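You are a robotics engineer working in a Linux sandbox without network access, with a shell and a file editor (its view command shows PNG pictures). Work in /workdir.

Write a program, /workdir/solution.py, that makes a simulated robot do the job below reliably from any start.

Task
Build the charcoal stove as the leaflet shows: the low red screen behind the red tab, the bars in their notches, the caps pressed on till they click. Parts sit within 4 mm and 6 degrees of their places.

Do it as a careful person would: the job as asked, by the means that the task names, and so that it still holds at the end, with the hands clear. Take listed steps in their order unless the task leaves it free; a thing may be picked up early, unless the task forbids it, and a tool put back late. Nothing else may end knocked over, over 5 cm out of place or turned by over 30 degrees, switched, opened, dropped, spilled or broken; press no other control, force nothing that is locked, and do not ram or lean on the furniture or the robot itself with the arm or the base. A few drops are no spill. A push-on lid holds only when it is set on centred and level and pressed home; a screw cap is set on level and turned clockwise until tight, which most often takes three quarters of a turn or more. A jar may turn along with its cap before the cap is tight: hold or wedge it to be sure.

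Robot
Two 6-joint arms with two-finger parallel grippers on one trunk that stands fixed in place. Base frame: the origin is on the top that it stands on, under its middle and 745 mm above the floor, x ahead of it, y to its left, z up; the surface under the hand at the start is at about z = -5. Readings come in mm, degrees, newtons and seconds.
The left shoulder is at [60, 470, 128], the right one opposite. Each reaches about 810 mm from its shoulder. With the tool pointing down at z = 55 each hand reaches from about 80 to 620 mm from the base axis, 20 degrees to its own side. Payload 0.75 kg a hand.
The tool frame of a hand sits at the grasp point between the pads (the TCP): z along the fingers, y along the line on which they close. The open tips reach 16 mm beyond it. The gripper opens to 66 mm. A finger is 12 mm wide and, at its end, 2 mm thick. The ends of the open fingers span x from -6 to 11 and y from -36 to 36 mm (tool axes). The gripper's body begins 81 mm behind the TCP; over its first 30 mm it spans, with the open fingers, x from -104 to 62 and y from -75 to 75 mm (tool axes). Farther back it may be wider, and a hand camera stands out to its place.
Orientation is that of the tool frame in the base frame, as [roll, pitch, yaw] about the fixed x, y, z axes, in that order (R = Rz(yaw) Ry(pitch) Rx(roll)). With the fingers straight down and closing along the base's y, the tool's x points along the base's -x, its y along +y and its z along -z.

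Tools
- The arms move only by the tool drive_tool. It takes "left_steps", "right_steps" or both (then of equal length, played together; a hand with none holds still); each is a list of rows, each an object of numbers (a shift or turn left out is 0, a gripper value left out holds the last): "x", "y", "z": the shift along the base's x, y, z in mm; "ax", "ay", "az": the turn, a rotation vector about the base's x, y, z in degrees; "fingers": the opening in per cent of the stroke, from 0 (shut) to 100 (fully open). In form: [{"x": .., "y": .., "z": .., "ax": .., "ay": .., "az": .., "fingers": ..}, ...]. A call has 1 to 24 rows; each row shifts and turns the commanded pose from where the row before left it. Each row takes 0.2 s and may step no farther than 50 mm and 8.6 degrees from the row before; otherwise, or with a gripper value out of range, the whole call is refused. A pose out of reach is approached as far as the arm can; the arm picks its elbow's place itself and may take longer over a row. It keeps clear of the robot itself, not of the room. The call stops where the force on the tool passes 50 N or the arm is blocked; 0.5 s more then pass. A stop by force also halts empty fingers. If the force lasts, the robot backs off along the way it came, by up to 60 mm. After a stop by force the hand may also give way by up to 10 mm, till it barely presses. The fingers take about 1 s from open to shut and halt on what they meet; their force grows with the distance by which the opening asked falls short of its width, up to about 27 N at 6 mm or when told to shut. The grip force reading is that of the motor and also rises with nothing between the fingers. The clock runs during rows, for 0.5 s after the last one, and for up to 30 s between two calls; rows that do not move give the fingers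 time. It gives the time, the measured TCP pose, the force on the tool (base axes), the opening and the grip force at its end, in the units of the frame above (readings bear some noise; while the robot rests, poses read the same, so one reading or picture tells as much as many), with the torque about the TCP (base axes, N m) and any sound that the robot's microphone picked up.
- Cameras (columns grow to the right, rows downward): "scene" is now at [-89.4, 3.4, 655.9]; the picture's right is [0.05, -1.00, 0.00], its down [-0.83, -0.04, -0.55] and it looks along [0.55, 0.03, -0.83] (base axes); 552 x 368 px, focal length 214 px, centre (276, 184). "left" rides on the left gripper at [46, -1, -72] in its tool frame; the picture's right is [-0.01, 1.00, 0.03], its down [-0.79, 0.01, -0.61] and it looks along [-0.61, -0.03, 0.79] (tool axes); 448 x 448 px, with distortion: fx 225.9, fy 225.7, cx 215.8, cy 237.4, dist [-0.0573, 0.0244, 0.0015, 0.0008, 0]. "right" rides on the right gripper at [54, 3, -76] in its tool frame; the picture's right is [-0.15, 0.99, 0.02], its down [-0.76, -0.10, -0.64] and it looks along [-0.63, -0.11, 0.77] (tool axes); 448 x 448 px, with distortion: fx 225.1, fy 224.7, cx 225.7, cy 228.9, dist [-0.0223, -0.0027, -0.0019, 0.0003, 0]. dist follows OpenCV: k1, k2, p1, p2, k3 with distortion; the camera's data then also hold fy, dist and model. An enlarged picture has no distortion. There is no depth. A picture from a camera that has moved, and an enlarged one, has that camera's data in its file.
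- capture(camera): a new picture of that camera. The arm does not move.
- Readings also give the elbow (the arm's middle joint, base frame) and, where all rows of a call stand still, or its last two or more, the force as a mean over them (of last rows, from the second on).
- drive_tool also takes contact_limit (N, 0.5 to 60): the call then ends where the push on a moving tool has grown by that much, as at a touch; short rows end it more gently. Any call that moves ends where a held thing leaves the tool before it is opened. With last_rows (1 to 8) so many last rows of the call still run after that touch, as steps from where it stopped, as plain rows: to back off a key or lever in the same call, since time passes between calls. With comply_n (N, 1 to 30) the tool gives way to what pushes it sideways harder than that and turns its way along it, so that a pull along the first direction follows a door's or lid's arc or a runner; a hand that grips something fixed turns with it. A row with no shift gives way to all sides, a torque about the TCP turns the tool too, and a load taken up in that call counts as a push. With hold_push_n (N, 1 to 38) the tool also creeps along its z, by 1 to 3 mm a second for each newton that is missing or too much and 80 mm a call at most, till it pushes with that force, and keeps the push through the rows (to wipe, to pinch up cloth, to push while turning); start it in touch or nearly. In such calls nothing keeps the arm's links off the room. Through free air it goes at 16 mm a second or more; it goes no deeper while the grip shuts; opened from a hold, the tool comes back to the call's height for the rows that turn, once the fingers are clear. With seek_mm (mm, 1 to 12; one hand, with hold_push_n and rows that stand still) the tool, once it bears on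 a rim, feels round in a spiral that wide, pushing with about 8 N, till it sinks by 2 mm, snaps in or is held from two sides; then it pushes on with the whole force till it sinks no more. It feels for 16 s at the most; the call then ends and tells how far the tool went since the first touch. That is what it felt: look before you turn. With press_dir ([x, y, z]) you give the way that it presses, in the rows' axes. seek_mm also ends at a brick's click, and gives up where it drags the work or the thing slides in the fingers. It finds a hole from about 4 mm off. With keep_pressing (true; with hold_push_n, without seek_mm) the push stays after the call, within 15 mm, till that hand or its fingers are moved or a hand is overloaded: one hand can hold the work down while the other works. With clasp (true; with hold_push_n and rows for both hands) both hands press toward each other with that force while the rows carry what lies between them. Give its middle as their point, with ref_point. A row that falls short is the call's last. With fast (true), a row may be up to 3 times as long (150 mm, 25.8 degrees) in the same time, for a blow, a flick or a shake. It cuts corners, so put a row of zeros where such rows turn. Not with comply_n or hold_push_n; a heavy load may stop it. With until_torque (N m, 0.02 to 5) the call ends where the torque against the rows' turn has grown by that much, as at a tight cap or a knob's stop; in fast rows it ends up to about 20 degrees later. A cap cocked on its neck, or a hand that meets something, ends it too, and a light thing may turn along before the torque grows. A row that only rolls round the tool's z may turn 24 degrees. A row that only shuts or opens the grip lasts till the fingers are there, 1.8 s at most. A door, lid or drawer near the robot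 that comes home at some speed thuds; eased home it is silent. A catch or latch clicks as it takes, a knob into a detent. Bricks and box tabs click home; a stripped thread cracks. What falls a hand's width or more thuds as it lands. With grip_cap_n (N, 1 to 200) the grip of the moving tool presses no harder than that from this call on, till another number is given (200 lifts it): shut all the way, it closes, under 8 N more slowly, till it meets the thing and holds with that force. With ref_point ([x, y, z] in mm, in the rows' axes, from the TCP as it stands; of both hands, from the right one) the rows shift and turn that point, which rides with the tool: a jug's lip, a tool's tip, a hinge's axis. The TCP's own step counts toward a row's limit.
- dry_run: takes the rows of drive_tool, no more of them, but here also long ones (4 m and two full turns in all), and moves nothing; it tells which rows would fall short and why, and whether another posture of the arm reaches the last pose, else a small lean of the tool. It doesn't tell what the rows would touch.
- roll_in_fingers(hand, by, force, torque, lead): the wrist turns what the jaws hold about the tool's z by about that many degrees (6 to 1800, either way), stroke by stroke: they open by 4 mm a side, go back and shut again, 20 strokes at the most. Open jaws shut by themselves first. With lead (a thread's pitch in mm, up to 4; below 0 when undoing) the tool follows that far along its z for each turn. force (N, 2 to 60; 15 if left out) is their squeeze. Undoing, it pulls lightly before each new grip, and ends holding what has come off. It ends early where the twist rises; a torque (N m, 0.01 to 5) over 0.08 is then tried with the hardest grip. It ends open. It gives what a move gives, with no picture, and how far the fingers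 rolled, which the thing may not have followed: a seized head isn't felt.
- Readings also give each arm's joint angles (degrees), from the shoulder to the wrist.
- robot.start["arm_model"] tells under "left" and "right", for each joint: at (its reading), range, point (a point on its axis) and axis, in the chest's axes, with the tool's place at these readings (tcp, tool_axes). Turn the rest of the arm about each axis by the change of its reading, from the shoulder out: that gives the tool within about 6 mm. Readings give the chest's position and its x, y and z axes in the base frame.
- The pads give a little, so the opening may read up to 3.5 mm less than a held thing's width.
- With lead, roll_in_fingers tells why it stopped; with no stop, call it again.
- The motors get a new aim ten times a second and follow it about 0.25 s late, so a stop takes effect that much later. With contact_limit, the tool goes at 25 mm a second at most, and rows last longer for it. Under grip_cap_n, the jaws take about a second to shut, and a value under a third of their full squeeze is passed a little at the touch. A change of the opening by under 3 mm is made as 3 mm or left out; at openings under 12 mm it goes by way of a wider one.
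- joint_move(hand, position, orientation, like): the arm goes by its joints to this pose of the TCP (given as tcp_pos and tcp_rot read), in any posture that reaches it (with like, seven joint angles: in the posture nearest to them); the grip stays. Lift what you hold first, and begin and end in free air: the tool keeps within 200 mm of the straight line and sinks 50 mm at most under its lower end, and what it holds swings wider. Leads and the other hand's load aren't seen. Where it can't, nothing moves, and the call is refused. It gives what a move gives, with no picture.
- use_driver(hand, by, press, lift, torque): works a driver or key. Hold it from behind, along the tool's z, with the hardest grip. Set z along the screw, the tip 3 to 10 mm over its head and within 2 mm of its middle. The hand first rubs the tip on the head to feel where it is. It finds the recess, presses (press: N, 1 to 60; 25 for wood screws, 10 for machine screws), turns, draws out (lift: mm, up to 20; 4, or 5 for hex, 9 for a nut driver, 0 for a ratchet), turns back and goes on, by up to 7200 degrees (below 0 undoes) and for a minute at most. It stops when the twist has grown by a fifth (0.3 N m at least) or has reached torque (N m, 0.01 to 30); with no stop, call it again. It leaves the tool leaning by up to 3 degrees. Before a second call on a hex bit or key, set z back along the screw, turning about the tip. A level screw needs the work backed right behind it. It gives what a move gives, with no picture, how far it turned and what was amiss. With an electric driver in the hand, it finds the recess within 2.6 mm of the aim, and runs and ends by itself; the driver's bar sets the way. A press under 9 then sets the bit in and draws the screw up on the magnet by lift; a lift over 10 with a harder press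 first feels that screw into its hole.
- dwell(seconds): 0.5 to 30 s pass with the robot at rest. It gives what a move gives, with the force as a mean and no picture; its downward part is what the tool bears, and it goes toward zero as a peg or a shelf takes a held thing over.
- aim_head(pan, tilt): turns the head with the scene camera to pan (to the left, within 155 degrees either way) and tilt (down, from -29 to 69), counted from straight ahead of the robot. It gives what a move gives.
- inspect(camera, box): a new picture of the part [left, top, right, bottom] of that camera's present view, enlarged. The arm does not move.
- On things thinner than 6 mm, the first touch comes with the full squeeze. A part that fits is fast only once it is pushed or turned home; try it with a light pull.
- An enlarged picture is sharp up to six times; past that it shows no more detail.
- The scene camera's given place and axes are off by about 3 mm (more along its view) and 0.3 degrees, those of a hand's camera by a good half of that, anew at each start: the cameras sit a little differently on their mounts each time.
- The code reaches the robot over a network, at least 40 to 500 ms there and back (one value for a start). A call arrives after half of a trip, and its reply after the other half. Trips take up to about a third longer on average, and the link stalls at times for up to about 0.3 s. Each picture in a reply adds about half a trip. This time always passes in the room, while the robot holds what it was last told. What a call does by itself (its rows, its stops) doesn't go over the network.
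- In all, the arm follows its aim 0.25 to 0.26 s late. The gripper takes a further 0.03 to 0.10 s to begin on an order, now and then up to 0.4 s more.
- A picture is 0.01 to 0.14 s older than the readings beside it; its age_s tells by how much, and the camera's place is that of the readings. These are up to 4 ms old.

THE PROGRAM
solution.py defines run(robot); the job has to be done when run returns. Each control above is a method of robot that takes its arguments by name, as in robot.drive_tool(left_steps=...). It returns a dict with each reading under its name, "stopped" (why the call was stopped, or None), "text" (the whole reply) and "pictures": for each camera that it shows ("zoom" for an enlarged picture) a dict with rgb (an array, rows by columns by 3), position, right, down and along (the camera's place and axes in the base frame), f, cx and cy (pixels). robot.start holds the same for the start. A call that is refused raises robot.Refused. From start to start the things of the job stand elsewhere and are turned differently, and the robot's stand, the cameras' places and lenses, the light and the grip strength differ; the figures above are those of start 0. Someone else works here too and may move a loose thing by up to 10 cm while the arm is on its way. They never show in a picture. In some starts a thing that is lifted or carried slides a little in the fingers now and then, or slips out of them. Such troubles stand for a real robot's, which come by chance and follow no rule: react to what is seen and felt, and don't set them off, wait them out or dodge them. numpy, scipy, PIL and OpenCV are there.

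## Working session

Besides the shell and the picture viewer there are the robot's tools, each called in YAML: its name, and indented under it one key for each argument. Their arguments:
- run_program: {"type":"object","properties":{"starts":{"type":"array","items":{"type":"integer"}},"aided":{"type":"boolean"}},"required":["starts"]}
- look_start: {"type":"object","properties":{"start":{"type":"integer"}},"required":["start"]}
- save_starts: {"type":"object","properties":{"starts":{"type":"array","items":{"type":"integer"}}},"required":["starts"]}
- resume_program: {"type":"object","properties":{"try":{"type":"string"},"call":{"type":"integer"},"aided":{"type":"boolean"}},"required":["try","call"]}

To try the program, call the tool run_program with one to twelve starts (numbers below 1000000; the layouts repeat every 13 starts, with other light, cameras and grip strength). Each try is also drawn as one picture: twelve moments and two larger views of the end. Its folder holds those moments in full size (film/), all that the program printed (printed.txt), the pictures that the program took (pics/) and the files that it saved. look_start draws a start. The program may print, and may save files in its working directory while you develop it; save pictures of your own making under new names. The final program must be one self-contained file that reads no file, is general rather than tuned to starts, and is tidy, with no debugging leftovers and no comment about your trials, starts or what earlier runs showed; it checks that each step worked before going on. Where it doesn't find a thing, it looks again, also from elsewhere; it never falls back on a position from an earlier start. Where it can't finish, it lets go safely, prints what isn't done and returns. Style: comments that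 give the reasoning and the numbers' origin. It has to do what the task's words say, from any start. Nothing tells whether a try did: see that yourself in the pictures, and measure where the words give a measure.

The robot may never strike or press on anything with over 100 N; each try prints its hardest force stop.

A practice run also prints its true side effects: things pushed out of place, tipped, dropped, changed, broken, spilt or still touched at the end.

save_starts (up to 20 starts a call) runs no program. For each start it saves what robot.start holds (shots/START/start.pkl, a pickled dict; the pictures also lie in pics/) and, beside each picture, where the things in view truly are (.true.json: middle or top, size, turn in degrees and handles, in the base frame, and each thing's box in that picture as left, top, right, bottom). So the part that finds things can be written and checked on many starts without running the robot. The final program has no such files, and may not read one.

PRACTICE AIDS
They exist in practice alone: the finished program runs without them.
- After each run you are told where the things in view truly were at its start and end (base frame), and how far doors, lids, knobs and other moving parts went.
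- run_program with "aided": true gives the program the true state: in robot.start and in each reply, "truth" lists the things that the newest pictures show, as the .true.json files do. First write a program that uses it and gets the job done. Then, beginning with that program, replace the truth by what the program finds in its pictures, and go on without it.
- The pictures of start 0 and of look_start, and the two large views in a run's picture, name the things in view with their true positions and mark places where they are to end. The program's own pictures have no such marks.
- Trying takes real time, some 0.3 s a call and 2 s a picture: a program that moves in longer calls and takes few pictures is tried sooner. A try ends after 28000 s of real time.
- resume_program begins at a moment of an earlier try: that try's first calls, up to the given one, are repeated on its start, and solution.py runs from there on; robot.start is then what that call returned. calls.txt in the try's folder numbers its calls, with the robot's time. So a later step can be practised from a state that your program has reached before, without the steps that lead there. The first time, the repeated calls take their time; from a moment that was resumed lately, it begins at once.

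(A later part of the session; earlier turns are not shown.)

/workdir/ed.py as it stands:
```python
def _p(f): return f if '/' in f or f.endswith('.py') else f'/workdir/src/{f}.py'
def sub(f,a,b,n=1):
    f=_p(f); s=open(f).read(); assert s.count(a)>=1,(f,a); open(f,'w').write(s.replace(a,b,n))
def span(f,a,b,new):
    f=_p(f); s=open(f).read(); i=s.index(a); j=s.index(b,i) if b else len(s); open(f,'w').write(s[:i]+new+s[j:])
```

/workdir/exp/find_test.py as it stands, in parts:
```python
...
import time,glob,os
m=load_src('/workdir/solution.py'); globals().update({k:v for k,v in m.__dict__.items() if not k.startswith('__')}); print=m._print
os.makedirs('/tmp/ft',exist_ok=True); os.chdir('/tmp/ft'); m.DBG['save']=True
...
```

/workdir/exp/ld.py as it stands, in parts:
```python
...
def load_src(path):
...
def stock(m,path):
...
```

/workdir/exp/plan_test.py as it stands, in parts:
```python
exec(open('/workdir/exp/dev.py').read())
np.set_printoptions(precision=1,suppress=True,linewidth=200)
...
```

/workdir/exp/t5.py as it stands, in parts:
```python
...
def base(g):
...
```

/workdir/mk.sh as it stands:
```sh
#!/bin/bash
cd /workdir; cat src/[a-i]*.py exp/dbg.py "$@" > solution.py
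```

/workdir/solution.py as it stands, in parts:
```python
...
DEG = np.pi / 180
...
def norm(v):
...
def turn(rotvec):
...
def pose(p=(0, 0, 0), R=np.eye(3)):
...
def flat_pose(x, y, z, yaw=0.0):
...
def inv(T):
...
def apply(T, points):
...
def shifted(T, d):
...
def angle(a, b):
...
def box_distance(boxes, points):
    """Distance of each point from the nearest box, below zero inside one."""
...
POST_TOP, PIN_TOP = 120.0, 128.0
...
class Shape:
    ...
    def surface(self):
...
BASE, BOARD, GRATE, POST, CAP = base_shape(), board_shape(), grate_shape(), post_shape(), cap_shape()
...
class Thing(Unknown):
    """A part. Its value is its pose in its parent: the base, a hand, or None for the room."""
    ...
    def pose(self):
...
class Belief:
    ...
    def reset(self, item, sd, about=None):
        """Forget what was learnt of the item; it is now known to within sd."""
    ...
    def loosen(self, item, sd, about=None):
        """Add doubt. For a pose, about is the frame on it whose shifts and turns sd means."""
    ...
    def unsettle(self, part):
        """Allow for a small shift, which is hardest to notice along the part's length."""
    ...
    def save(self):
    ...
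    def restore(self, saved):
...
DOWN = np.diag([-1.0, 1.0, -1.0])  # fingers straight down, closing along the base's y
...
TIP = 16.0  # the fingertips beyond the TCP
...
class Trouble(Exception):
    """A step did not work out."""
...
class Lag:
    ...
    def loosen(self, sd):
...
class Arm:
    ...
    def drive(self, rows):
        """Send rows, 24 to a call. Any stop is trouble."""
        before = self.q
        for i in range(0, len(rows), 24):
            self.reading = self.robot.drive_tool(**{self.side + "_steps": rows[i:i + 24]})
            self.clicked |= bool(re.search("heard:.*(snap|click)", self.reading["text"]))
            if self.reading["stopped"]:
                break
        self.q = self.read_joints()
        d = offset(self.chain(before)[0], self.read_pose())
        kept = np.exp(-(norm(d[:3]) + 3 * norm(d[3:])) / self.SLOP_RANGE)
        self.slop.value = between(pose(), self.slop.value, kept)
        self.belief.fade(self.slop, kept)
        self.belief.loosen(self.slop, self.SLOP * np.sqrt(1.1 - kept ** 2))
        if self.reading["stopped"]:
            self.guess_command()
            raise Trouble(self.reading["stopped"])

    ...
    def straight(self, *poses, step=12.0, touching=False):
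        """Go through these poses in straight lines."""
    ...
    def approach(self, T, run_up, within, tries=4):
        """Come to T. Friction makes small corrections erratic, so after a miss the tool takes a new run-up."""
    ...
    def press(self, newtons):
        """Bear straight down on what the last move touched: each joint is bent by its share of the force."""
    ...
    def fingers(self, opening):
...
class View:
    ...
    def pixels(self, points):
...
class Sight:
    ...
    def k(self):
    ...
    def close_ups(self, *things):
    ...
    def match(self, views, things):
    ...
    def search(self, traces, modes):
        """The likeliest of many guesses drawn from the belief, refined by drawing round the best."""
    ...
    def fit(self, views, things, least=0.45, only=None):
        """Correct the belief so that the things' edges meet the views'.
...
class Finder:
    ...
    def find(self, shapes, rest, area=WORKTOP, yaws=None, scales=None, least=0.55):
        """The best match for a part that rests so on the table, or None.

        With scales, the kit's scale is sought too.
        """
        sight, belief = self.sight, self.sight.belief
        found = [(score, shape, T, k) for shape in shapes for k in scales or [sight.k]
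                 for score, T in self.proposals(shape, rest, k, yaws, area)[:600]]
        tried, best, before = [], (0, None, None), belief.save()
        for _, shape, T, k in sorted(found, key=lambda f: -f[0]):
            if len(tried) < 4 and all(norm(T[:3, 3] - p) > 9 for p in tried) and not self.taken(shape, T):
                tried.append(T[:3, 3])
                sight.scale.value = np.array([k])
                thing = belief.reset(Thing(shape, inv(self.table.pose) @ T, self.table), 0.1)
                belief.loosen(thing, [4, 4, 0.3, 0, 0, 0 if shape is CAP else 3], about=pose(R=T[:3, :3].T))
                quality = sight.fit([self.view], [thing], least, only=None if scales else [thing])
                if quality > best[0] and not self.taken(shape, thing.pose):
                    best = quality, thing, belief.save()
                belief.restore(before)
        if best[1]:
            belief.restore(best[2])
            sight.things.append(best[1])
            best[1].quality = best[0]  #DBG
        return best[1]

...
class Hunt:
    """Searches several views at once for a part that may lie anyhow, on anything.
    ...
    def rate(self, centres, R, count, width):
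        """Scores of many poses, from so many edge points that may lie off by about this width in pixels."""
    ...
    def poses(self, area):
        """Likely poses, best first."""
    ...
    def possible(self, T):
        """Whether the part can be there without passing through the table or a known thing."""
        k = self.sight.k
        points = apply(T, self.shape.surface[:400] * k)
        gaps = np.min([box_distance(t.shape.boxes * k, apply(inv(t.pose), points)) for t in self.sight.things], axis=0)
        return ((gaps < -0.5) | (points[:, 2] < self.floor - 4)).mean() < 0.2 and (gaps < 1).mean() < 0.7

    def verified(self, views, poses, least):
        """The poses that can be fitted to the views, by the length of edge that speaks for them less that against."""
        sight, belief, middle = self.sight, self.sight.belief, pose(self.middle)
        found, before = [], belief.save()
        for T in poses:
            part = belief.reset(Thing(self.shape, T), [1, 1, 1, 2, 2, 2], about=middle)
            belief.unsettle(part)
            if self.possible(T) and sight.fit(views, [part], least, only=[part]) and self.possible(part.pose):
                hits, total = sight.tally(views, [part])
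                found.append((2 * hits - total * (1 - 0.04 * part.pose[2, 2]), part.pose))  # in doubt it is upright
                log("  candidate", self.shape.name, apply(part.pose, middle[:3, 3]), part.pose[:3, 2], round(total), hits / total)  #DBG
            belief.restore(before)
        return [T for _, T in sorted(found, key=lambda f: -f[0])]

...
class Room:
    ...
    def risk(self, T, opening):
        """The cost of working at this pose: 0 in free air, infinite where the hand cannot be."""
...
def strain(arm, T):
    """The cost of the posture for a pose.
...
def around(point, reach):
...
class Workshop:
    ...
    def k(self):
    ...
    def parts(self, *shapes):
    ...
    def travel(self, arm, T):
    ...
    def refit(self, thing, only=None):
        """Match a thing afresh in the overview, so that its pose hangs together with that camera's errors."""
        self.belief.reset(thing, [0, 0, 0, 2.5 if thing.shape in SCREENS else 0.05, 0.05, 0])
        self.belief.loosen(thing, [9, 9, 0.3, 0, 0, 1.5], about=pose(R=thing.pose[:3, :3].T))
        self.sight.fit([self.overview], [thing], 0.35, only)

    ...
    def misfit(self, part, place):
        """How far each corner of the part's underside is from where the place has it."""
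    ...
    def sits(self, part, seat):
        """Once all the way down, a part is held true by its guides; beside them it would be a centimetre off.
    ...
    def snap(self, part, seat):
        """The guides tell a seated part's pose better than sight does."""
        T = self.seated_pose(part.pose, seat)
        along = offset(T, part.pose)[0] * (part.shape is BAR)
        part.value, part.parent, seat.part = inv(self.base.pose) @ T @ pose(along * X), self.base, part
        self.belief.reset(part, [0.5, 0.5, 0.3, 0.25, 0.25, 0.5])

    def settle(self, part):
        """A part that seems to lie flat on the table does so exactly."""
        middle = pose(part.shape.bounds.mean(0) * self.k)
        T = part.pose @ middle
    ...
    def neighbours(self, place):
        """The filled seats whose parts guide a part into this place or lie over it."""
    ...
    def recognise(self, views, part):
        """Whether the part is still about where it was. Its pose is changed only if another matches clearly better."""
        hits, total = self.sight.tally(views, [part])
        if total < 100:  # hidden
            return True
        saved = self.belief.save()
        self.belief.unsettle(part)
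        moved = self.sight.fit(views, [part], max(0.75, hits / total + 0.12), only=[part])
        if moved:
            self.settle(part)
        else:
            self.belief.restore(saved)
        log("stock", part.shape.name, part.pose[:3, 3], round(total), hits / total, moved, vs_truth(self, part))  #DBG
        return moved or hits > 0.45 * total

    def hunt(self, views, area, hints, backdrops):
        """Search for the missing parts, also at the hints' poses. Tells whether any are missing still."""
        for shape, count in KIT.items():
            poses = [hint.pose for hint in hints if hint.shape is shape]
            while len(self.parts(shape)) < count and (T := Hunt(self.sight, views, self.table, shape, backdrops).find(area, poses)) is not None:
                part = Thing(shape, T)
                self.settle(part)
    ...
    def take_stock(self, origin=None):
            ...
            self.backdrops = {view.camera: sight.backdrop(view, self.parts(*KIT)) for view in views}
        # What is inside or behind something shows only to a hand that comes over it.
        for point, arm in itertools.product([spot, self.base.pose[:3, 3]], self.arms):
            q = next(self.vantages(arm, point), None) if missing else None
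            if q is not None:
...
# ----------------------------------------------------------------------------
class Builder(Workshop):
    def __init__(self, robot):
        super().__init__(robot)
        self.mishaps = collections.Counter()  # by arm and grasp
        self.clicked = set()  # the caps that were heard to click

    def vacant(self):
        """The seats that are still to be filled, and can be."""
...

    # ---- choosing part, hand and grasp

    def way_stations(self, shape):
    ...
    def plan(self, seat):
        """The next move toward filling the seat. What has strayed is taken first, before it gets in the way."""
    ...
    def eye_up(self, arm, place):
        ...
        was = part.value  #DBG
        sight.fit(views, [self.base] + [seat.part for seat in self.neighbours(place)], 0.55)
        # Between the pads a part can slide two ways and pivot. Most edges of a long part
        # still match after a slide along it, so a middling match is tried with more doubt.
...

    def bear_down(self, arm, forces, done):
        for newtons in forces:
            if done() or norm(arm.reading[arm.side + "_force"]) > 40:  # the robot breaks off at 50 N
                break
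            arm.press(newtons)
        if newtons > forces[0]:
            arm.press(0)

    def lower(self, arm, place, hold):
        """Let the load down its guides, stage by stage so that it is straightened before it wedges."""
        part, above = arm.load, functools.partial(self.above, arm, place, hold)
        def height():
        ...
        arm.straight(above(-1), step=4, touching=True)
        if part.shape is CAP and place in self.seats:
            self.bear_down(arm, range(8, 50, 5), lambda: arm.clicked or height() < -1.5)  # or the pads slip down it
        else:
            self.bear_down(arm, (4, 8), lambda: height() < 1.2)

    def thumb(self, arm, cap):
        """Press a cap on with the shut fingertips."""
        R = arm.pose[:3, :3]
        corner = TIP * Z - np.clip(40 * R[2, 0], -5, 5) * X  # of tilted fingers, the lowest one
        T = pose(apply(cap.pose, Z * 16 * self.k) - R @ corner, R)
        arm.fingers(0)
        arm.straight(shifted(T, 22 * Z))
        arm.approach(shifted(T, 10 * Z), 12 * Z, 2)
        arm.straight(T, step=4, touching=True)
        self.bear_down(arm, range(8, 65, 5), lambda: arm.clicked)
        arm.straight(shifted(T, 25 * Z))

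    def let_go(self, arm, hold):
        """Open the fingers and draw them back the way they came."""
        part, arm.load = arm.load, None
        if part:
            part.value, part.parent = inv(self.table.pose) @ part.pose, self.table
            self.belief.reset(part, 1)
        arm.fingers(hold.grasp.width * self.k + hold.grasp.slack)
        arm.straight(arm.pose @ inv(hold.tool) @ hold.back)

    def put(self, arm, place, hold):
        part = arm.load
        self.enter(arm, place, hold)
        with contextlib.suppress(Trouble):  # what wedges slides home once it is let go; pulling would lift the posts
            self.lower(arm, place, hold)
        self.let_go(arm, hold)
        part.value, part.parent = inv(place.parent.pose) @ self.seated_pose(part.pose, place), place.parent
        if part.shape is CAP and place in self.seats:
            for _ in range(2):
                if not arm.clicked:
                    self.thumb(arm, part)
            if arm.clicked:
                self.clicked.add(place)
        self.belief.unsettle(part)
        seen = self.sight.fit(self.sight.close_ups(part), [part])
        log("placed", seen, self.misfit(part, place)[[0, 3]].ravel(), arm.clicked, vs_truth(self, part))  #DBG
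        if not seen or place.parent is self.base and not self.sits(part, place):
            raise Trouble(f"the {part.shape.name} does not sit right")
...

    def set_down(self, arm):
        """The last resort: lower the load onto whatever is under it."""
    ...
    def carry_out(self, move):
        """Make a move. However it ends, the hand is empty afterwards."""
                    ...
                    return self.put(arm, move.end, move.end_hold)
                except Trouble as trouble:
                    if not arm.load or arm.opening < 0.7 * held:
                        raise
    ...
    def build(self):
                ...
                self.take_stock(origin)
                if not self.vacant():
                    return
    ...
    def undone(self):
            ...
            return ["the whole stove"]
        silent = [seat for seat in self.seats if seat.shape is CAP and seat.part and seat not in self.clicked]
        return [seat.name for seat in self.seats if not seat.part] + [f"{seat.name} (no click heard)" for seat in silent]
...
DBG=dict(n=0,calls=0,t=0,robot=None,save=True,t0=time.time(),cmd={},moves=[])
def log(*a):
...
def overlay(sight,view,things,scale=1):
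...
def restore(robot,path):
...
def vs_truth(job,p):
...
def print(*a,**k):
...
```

View /tmp/a.png

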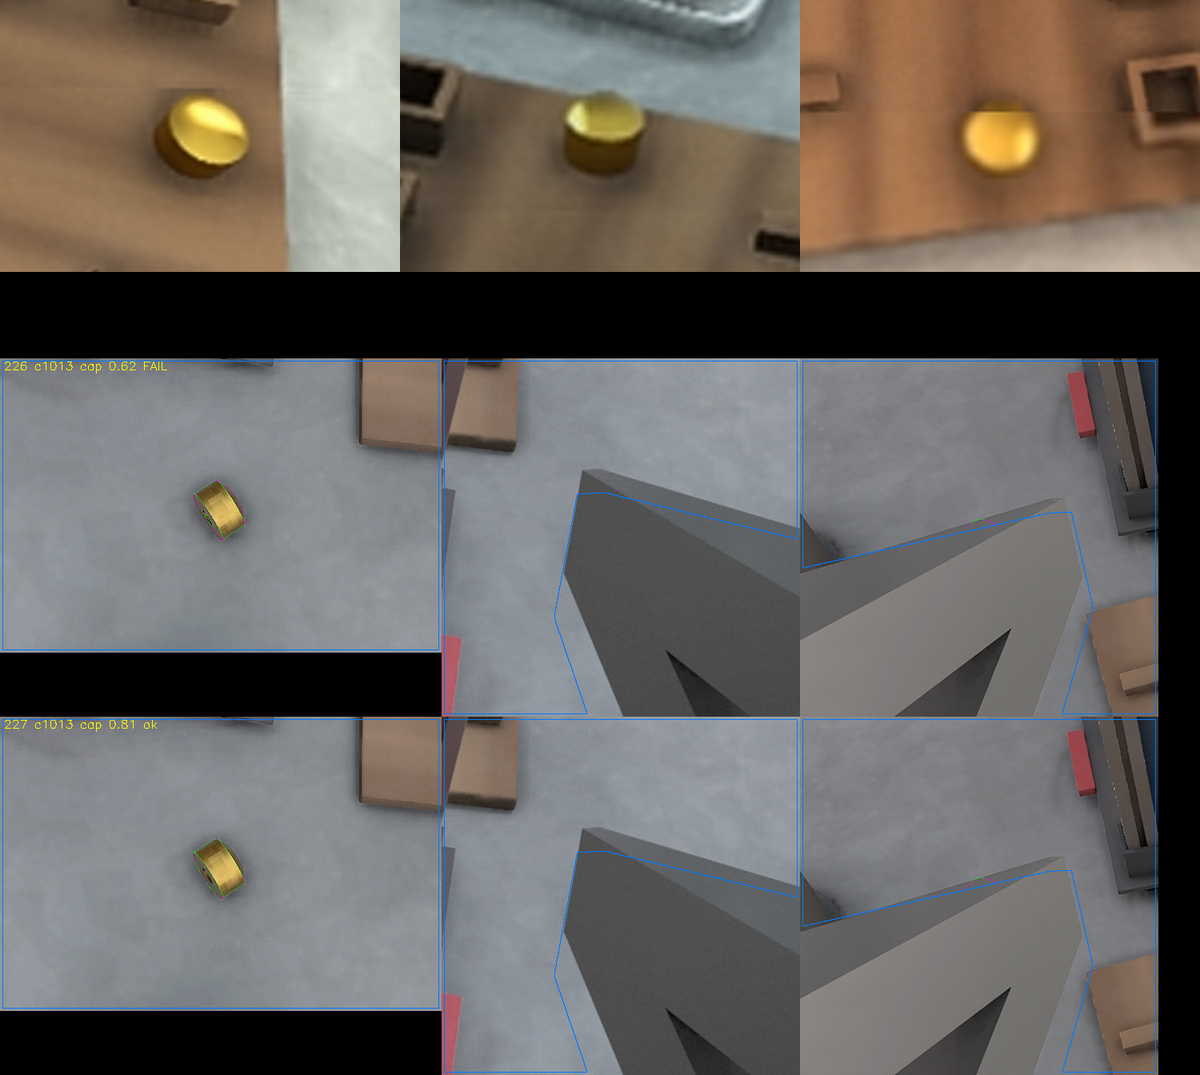

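```bash
cd /workdir/exp; export OMP_NUM_THREADS=1; cat ft.sh find_test.py; cat > /tmp/t.py <<'E'
import sys; sys.path.insert(0,'/workdir/exp')
from ld import *
m=load_src('/workdir/solution.py'); globals().update({k:v for k,v in m.__dict__.items() if not k.startswith('__')}); print=m._print
job,suspect,views,truths=stock(m,'../runs/027_start53/stock1278.pkl'); sight=job.sight
print([t['centre'] for tr in truths[-20:-19] for t in (tr['things'] if isinstance(tr,dict) else tr) if 'cap' in t['name']])
print([(t.shape.name,t.pose[:3,3]) for t in sight.things if t.shape in (CAP,BOARD)], job.table.pose[2,3], job.k)
sight.things.remove(suspect)
ims=[]
for vs in ([views[0]],[views[1]],[views[2]],views):
    b=job.belief.save()
    p=job.belief.reset(Thing(CAP,flat_pose(298,-309,job.table.pose[2,3]+10*job.k)),[4,4,.01 if len(vs)==1 else 2,.01,.01,.01])
    q=sight.fit(vs,[p],0.1,only=[p]); print(q,p.pose[:3,3],[round(sight.match([v],[p]),2) for v in views]); T=p.pose
    if len(vs)==3:
        for v in views:
            c=v.pixels(T[None,:3,3])[0].astype(int); o=overlay(sight,v,[p],1)[c[1]-35:c[1]+35,c[0]-35:c[0]+35]
            e=np.repeat(((v.distances==0).any(0)*255).astype(np.uint8)[c[1]-35:c[1]+35,c[0]-35:c[0]+35,None],3,2)
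            ims+=[o,e]
    job.belief.restore(b)
Image.fromarray(cv2.resize(np.hstack(ims),None,fx=3.5,fy=3.5,interpolation=0)).save('/tmp/a.png')
h=Hunt(sight,views,job.table,CAP,job.backdrops)
print('score upright',h.rate(apply(T,h.middle)[None],T[None,:3,:3],200,1.5),h.possible(T))
P=h.poses(around(T[:3,3],180))
for s,p in zip(h.scores,P): print(round(s,2),p[:3,3],p[:3,2],h.possible(p))
E
python3 /tmp/t.py
```

```text
OMP_NUM_THREADS=1 python3 find_test.py "$@" 2>&1 | awk '/fit#/{p=1} /^==/{p=0;print} (p&&!/fit#.*[0-9] $/)||/^(Trace|  File|[A-Z].*Error)/' | cut -c1-150
# usage: find_test.py run:stock ...   (replays the recorded close-ups)
from ld import *
import time,glob,os
m=load_src('/workdir/solution.py'); globals().update({k:v for k,v in m.__dict__.items() if not k.startswith('__')}); print=m._print
os.makedirs('/tmp/ft',exist_ok=True); os.chdir('/tmp/ft'); m.DBG['save']=True
for s in (GRATE,POST,CAP): print(s.name,len(s.exposed),s.points[s.exposed].mean(0))
for a in sys.argv[1:]:
    run,n,*k=a.split(':'); d=glob.glob(f'/workdir/runs/{run}')[0]
    fs=sorted(glob.glob(d+'/stock*.pkl'),key=lambda f:(len(f),f))
    job,suspect,views,truths=stock(m,f'{d}/stock{n}.pkl'); m.DBG['robot']=Replay(d+'/record.pkl',int((k+[n])[0]))
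    if suspect in job.sight.things: job.sight.things.remove(suspect)
    shape=suspect.shape if suspect else CAP
    print('==',a,shape.name); t=time.time()
    h=Hunt(job.sight,views,job.table,shape,job.backdrops); T=h.find(WORKTOP,[])
    print(h.scores, None if T is None else (T[:3,3],T[:3,2]),round(time.time()-t))
[[451.0, 206.0, 141.0], [248.0, 195.0, 141.0], [461.0, 3.0, 141.0]]
[('board', array([ 370.7, -211.8,   -5.4])), ('cap', array([ 311.2, -272.3,   70.4])), ('cap', array([451.9, 204.9, 132.7])), ('cap', array([462.7,   2.6, 132.5])), ('cap', array([249.5, 194.1, 132.5]))] -7.121456036892607 1.0126252925231787
0.9353109688184762 [ 297.  -307.9    3. ] [np.float64(0.94), np.float64(0.97), np.float64(0.63)]
0.9321609479617368 [ 297.3 -309.2    3. ] [np.float64(0.75), np.float64(0.93), np.float64(0.91)]
0.9562989842954969 [ 297.7 -309.2    3. ] [np.float64(0.63), np.float64(0.94), np.float64(0.96)]
0.9139709872015591 [ 297.6 -308.8    2.3] [np.float64(0.88), np.float64(0.95), np.float64(0.93)]
score upright [1.7] False
1.76 [ 297.6 -307.5    3.8] [ 0. -0.  1.] True
1.67 [ 297.9 -308.1   15.7] [ 0.   0.1 -1. ] False
1.43 [ 293.9 -303.1    8. ] [ 0.6 -0.5  0.6] True
1.16 [ 299.4 -305.6    8.5] [-0.3 -0.9 -0.2] False
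1.16 [ 292.4 -307.1   15.4] [ 0.8  0.1 -0.6] True
0.56 [ 365.  -445.5    9.9] [ 0.6  0.8 -0. ] True
0.54 [ 376.8 -439.5   16.3] [-0.9 -0.4 -0.2] True
0.53 [ 374.7 -436.1   15.4] [-0.7 -0.7 -0. ] True
```

View /tmp/a.png

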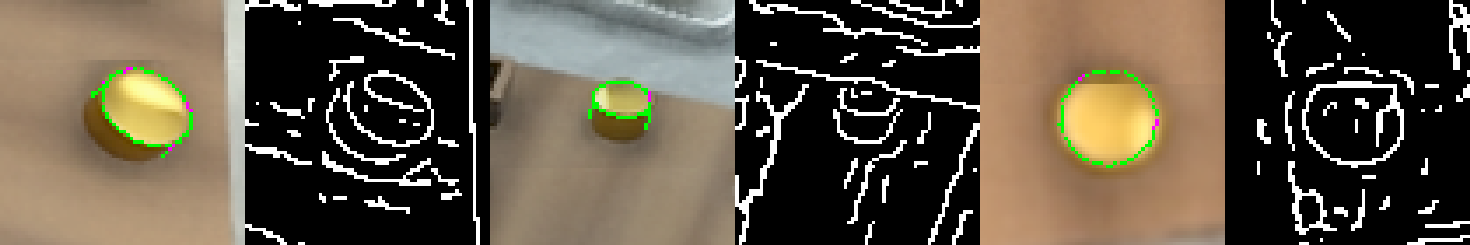

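```bash
cd /workdir && cp -r src src_v4 && cat > /tmp/e.py <<'E'
from ed import *
span('f_find','        """Whether the part can be there without','    def verified(','''        """Whether the part can be there, or a little higher, without passing through the table or a known thing."""
        k = self.sight.k
        points = apply(T, self.shape.surface[:400] * k)
        gaps, raised = (np.min([box_distance(t.shape.boxes * k, apply(inv(t.pose), points + lift * Z)) for t in self.sight.things], axis=0)
                        for lift in (0, 3))
        return ((np.maximum(gaps, raised) < -0.5) | (points[:, 2] < self.floor - 4)).mean() < 0.2 and (gaps < 1).mean() < 0.7

''')
sub('f_find','belief.loosen(thing, [4, 4, 0.3, 0, 0,','belief.loosen(thing, [4, 4, 0, 0, 0,')
sub('h_shop','[9, 9, 0.3, 0, 0, 1.5]','[9, 9, 0.2, 0, 0, 1.5]')
sub('d_arm','''            self.clicked |= bool(re.search("heard:.*(snap|click)", self.reading["text"]))
''','''            for sound in re.findall(r"\\b(snap|click|pop)", self.reading["text"].partition("heard:")[2]):
                self.clicked = sound != "pop"  # a cap pops as it is pulled loose again
''')
sub('h_shop','''        self.belief.reset(part, [0.5, 0.5, 0.3, 0.25, 0.25, 0.5])
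''','''        self.belief.reset(part, [0.5, 0.5, 0.3, 0.25, 0.25, 0.5])
        for pin in self.seats:  # a post may lean in its socket, and takes its cap's seat along
            if part.shape is POST and pin.name == seat.name.replace(POST.name, CAP.name):
                pin.value, pin.parent = pose(POST_TOP * self.k * Z), part
''')
sub('h_shop','''            poses = [hint.pose for hint in hints if hint.shape is shape]
''','''            poses = [hint.pose for hint in hints + self.seats if hint.shape is shape]
''')
sub('h_shop','''also at the hints' poses. Tells''','''also at the hints' poses and in the seats. Tells''')
span('h_shop','        # What is inside or behind something','            q = next(self.vantages','''        # What is inside or behind something shows only to a hand that comes over it, and so does a toppled cap's hole.
        toppled = [cap for cap in self.parts(CAP) if angle(cap.pose[:3, 2], Z) > 20]
        sight.things = [thing for thing in sight.things if thing not in toppled]
        lost, missing = lost + toppled, missing or bool(toppled)
        for point, arm in itertools.product([cap.pose[:3, 3] for cap in toppled] + [spot, self.base.pose[:3, 3]], self.arms):
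''')
sub('i_build','''        sight.fit(views, [self.base] + [seat.part for seat in self.neighbours(place)], 0.55)
''','''        guides = [seat.part for seat in self.neighbours(place)]
        if place.parent in guides:
            belief.loosen(place.parent, LEAN)
        sight.fit(views, [self.base] + guides, 0.55)
''')
sub('i_build','''class Builder(Workshop):
''','''LEAN = [0, 0, 0, 0.6, 0.6, 0]  # the doubt in a seated post's pose; its socket lets it lean by 2 degrees at most


class Builder(Workshop):
''')
sub('i_build','''        self.clicked = set()  # the caps that were heard to click
''','''        self.clicked = set()  # the seats of the caps that were heard to click
        self.presses = collections.Counter()  # by seat
''')
span('i_build','    def bear_down(','    def lower(','''    def bear_down(self, arm, forces, done):
        """Press ever harder till it is done, then ease off."""
        for newtons in forces:
            if done() or norm(arm.reading[arm.side + "_force"]) > 40:  # the robot breaks off at 50 N
                break
            arm.press(newtons)
        if newtons > forces[0]:
            arm.press(forces[0] / 2)

''')
span('i_build','        if part.shape is CAP and place in self.seats:\n            self.bear_down','    def let_go(','''        self.bear_down(arm, (4, 8), lambda: height() < 1.2)

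    def thumb(self, seat):
        """Press a cap home. The arm is softest sideways, so the fingertips stand astride the dome that way."""
        cap, astride = seat.part, 14.0

        def tool(arm, tilt, spin):
            x, y, _ = cap.pose[:3, 3] - arm.shoulder
            R = turn(Z * (np.arctan2(y, x) / DEG + spin)) @ DOWN @ turn(Y * tilt)
            corner = TIP * Z - np.clip(40 * R[2, 0], -5, 5) * X  # of tilted fingers, the lowest one
            return pose(apply(cap.pose, Z * 15 * self.k) - R @ corner, R)

        def cost(way):
            (arm, tilt, spin), T = way, tool(*way)
            room = self.room(arm, cap)
            posture = max(strain(arm, P) + room.risk(P, astride) for P in (T, shifted(T, 25 * Z)))
            return posture + (tilt / 20) ** 2 + (spin / 40) ** 2 + self.mishaps[way]

        self.presses[seat] += 1
        way = min(itertools.product(self.arms, range(-48, 13, 12), range(-90, 91, 30)), key=cost)
        arm = way[0]
        log("thumb", arm.side, way[1:], cost(way))  #DBG
        if cost(way) == np.inf:
            raise Trouble(f"the {seat.name} is out of reach")
        self.travel(arm, shifted(tool(*way), 25 * Z))
        self.belief.loosen(cap, [1, 1, 0.5, 0, 0, 0])
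        self.sight.fit(self.sight.close_ups(cap), [cap])
        arm.fingers(astride)
        arm.approach(shifted(tool(*way), 10 * Z), 12 * Z, 2)
        arm.clicked = False
        arm.straight(tool(*way), step=4, touching=True)
        touch = arm.pose
        self.bear_down(arm, range(8, 65, 5), lambda: arm.clicked or (abs(arm.pose - touch)[:3, 3] > [8, 8, 4]).any())  # or it slips off
        arm.straight(shifted(arm.pose, 25 * Z))
        if arm.clicked:
            self.clicked.add(seat)
        else:
            self.mishaps[way] += 3

''')
span('i_build','        if part.shape is CAP and place in self.seats:\n            for _ in','    def set_down(','''        self.belief.unsettle(part)
        seen = self.sight.fit(self.sight.close_ups(part), [part])
        log("placed", seen, self.misfit(part, place)[[0, 3]].ravel(), arm.clicked, vs_truth(self, part))  #DBG
        if not seen or place.parent is not self.table and not self.sits(part, place):
            raise Trouble(f"the {part.shape.name} does not sit right")
        if arm.clicked and self.misfit(part, place)[:, 2].mean() < 0.4:  # till it has clicked, a cap stands 1 mm proud
            self.clicked.add(place)
        if place.parent is self.table:
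            self.settle(part)
        else:
            self.snap(part, place)

''')
span('i_build','                if not self.vacant():','            except Trouble as trouble:\n                print("Setback','''                unpressed = [seat for seat in self.unclicked() if self.presses[seat] < 4]
                if not unpressed + self.vacant():
                    return
                for seat in unpressed + self.vacant():
                    for _ in range(6):  # way stations and second tries included
                        if not seat.part:
                            move = self.plan(seat)
                            origin = move.start
                            self.carry_out(move)
                            origin = None
                    if not seat.part:
                        raise Trouble(f"the {seat.name} does not get to its seat")
                    if seat in self.unclicked():
                        self.thumb(seat)
''')
sub('i_build','''    # ---- choosing part, hand and grasp
''','''    def unclicked(self):
        return [seat for seat in self.seats if seat.shape is CAP and seat.part and seat not in self.clicked]

    # ---- choosing part, hand and grasp
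''')
span('i_build','        silent = [seat','\n\n\ndef run','''        return [seat.name for seat in self.seats if not seat.part] + [f"{seat.name} (no click heard)" for seat in self.unclicked()]''')
E
PYTHONPATH=. python3 /tmp/e.py && ./mk.sh && grep -n "parent is" src/*.py && python3 -c "import ast;ast.parse(open('solution.py').read())"
```

```text
src/i_build.py:250:        if not seen or place.parent is not self.table and not self.sits(part, place):
src/i_build.py:254:        if place.parent is self.table:
```

```bash
cd /workdir && ls && wc -l src/*.py && df -h . | tail -1
```

```text
__pycache__
ed.py
exp
final.sh
lg.sh
m1.png
m2.png
mk.sh
mont.py
pics
pt.sh
runs
shots
solution.py
src
src_v1
src_v2
src_v3
src_v4
start0
sv
   133 src/a_geom.py
   180 src/b_shapes.py
    81 src/c_belief.py
   291 src/d_arm.py
   309 src/e_vision.py
   212 src/f_find.py
   240 src/g_motion.py
   268 src/h_shop.py
   335 src/i_build.py
  2049 total
/dev/vda        252G   58G   24G  72% /
```

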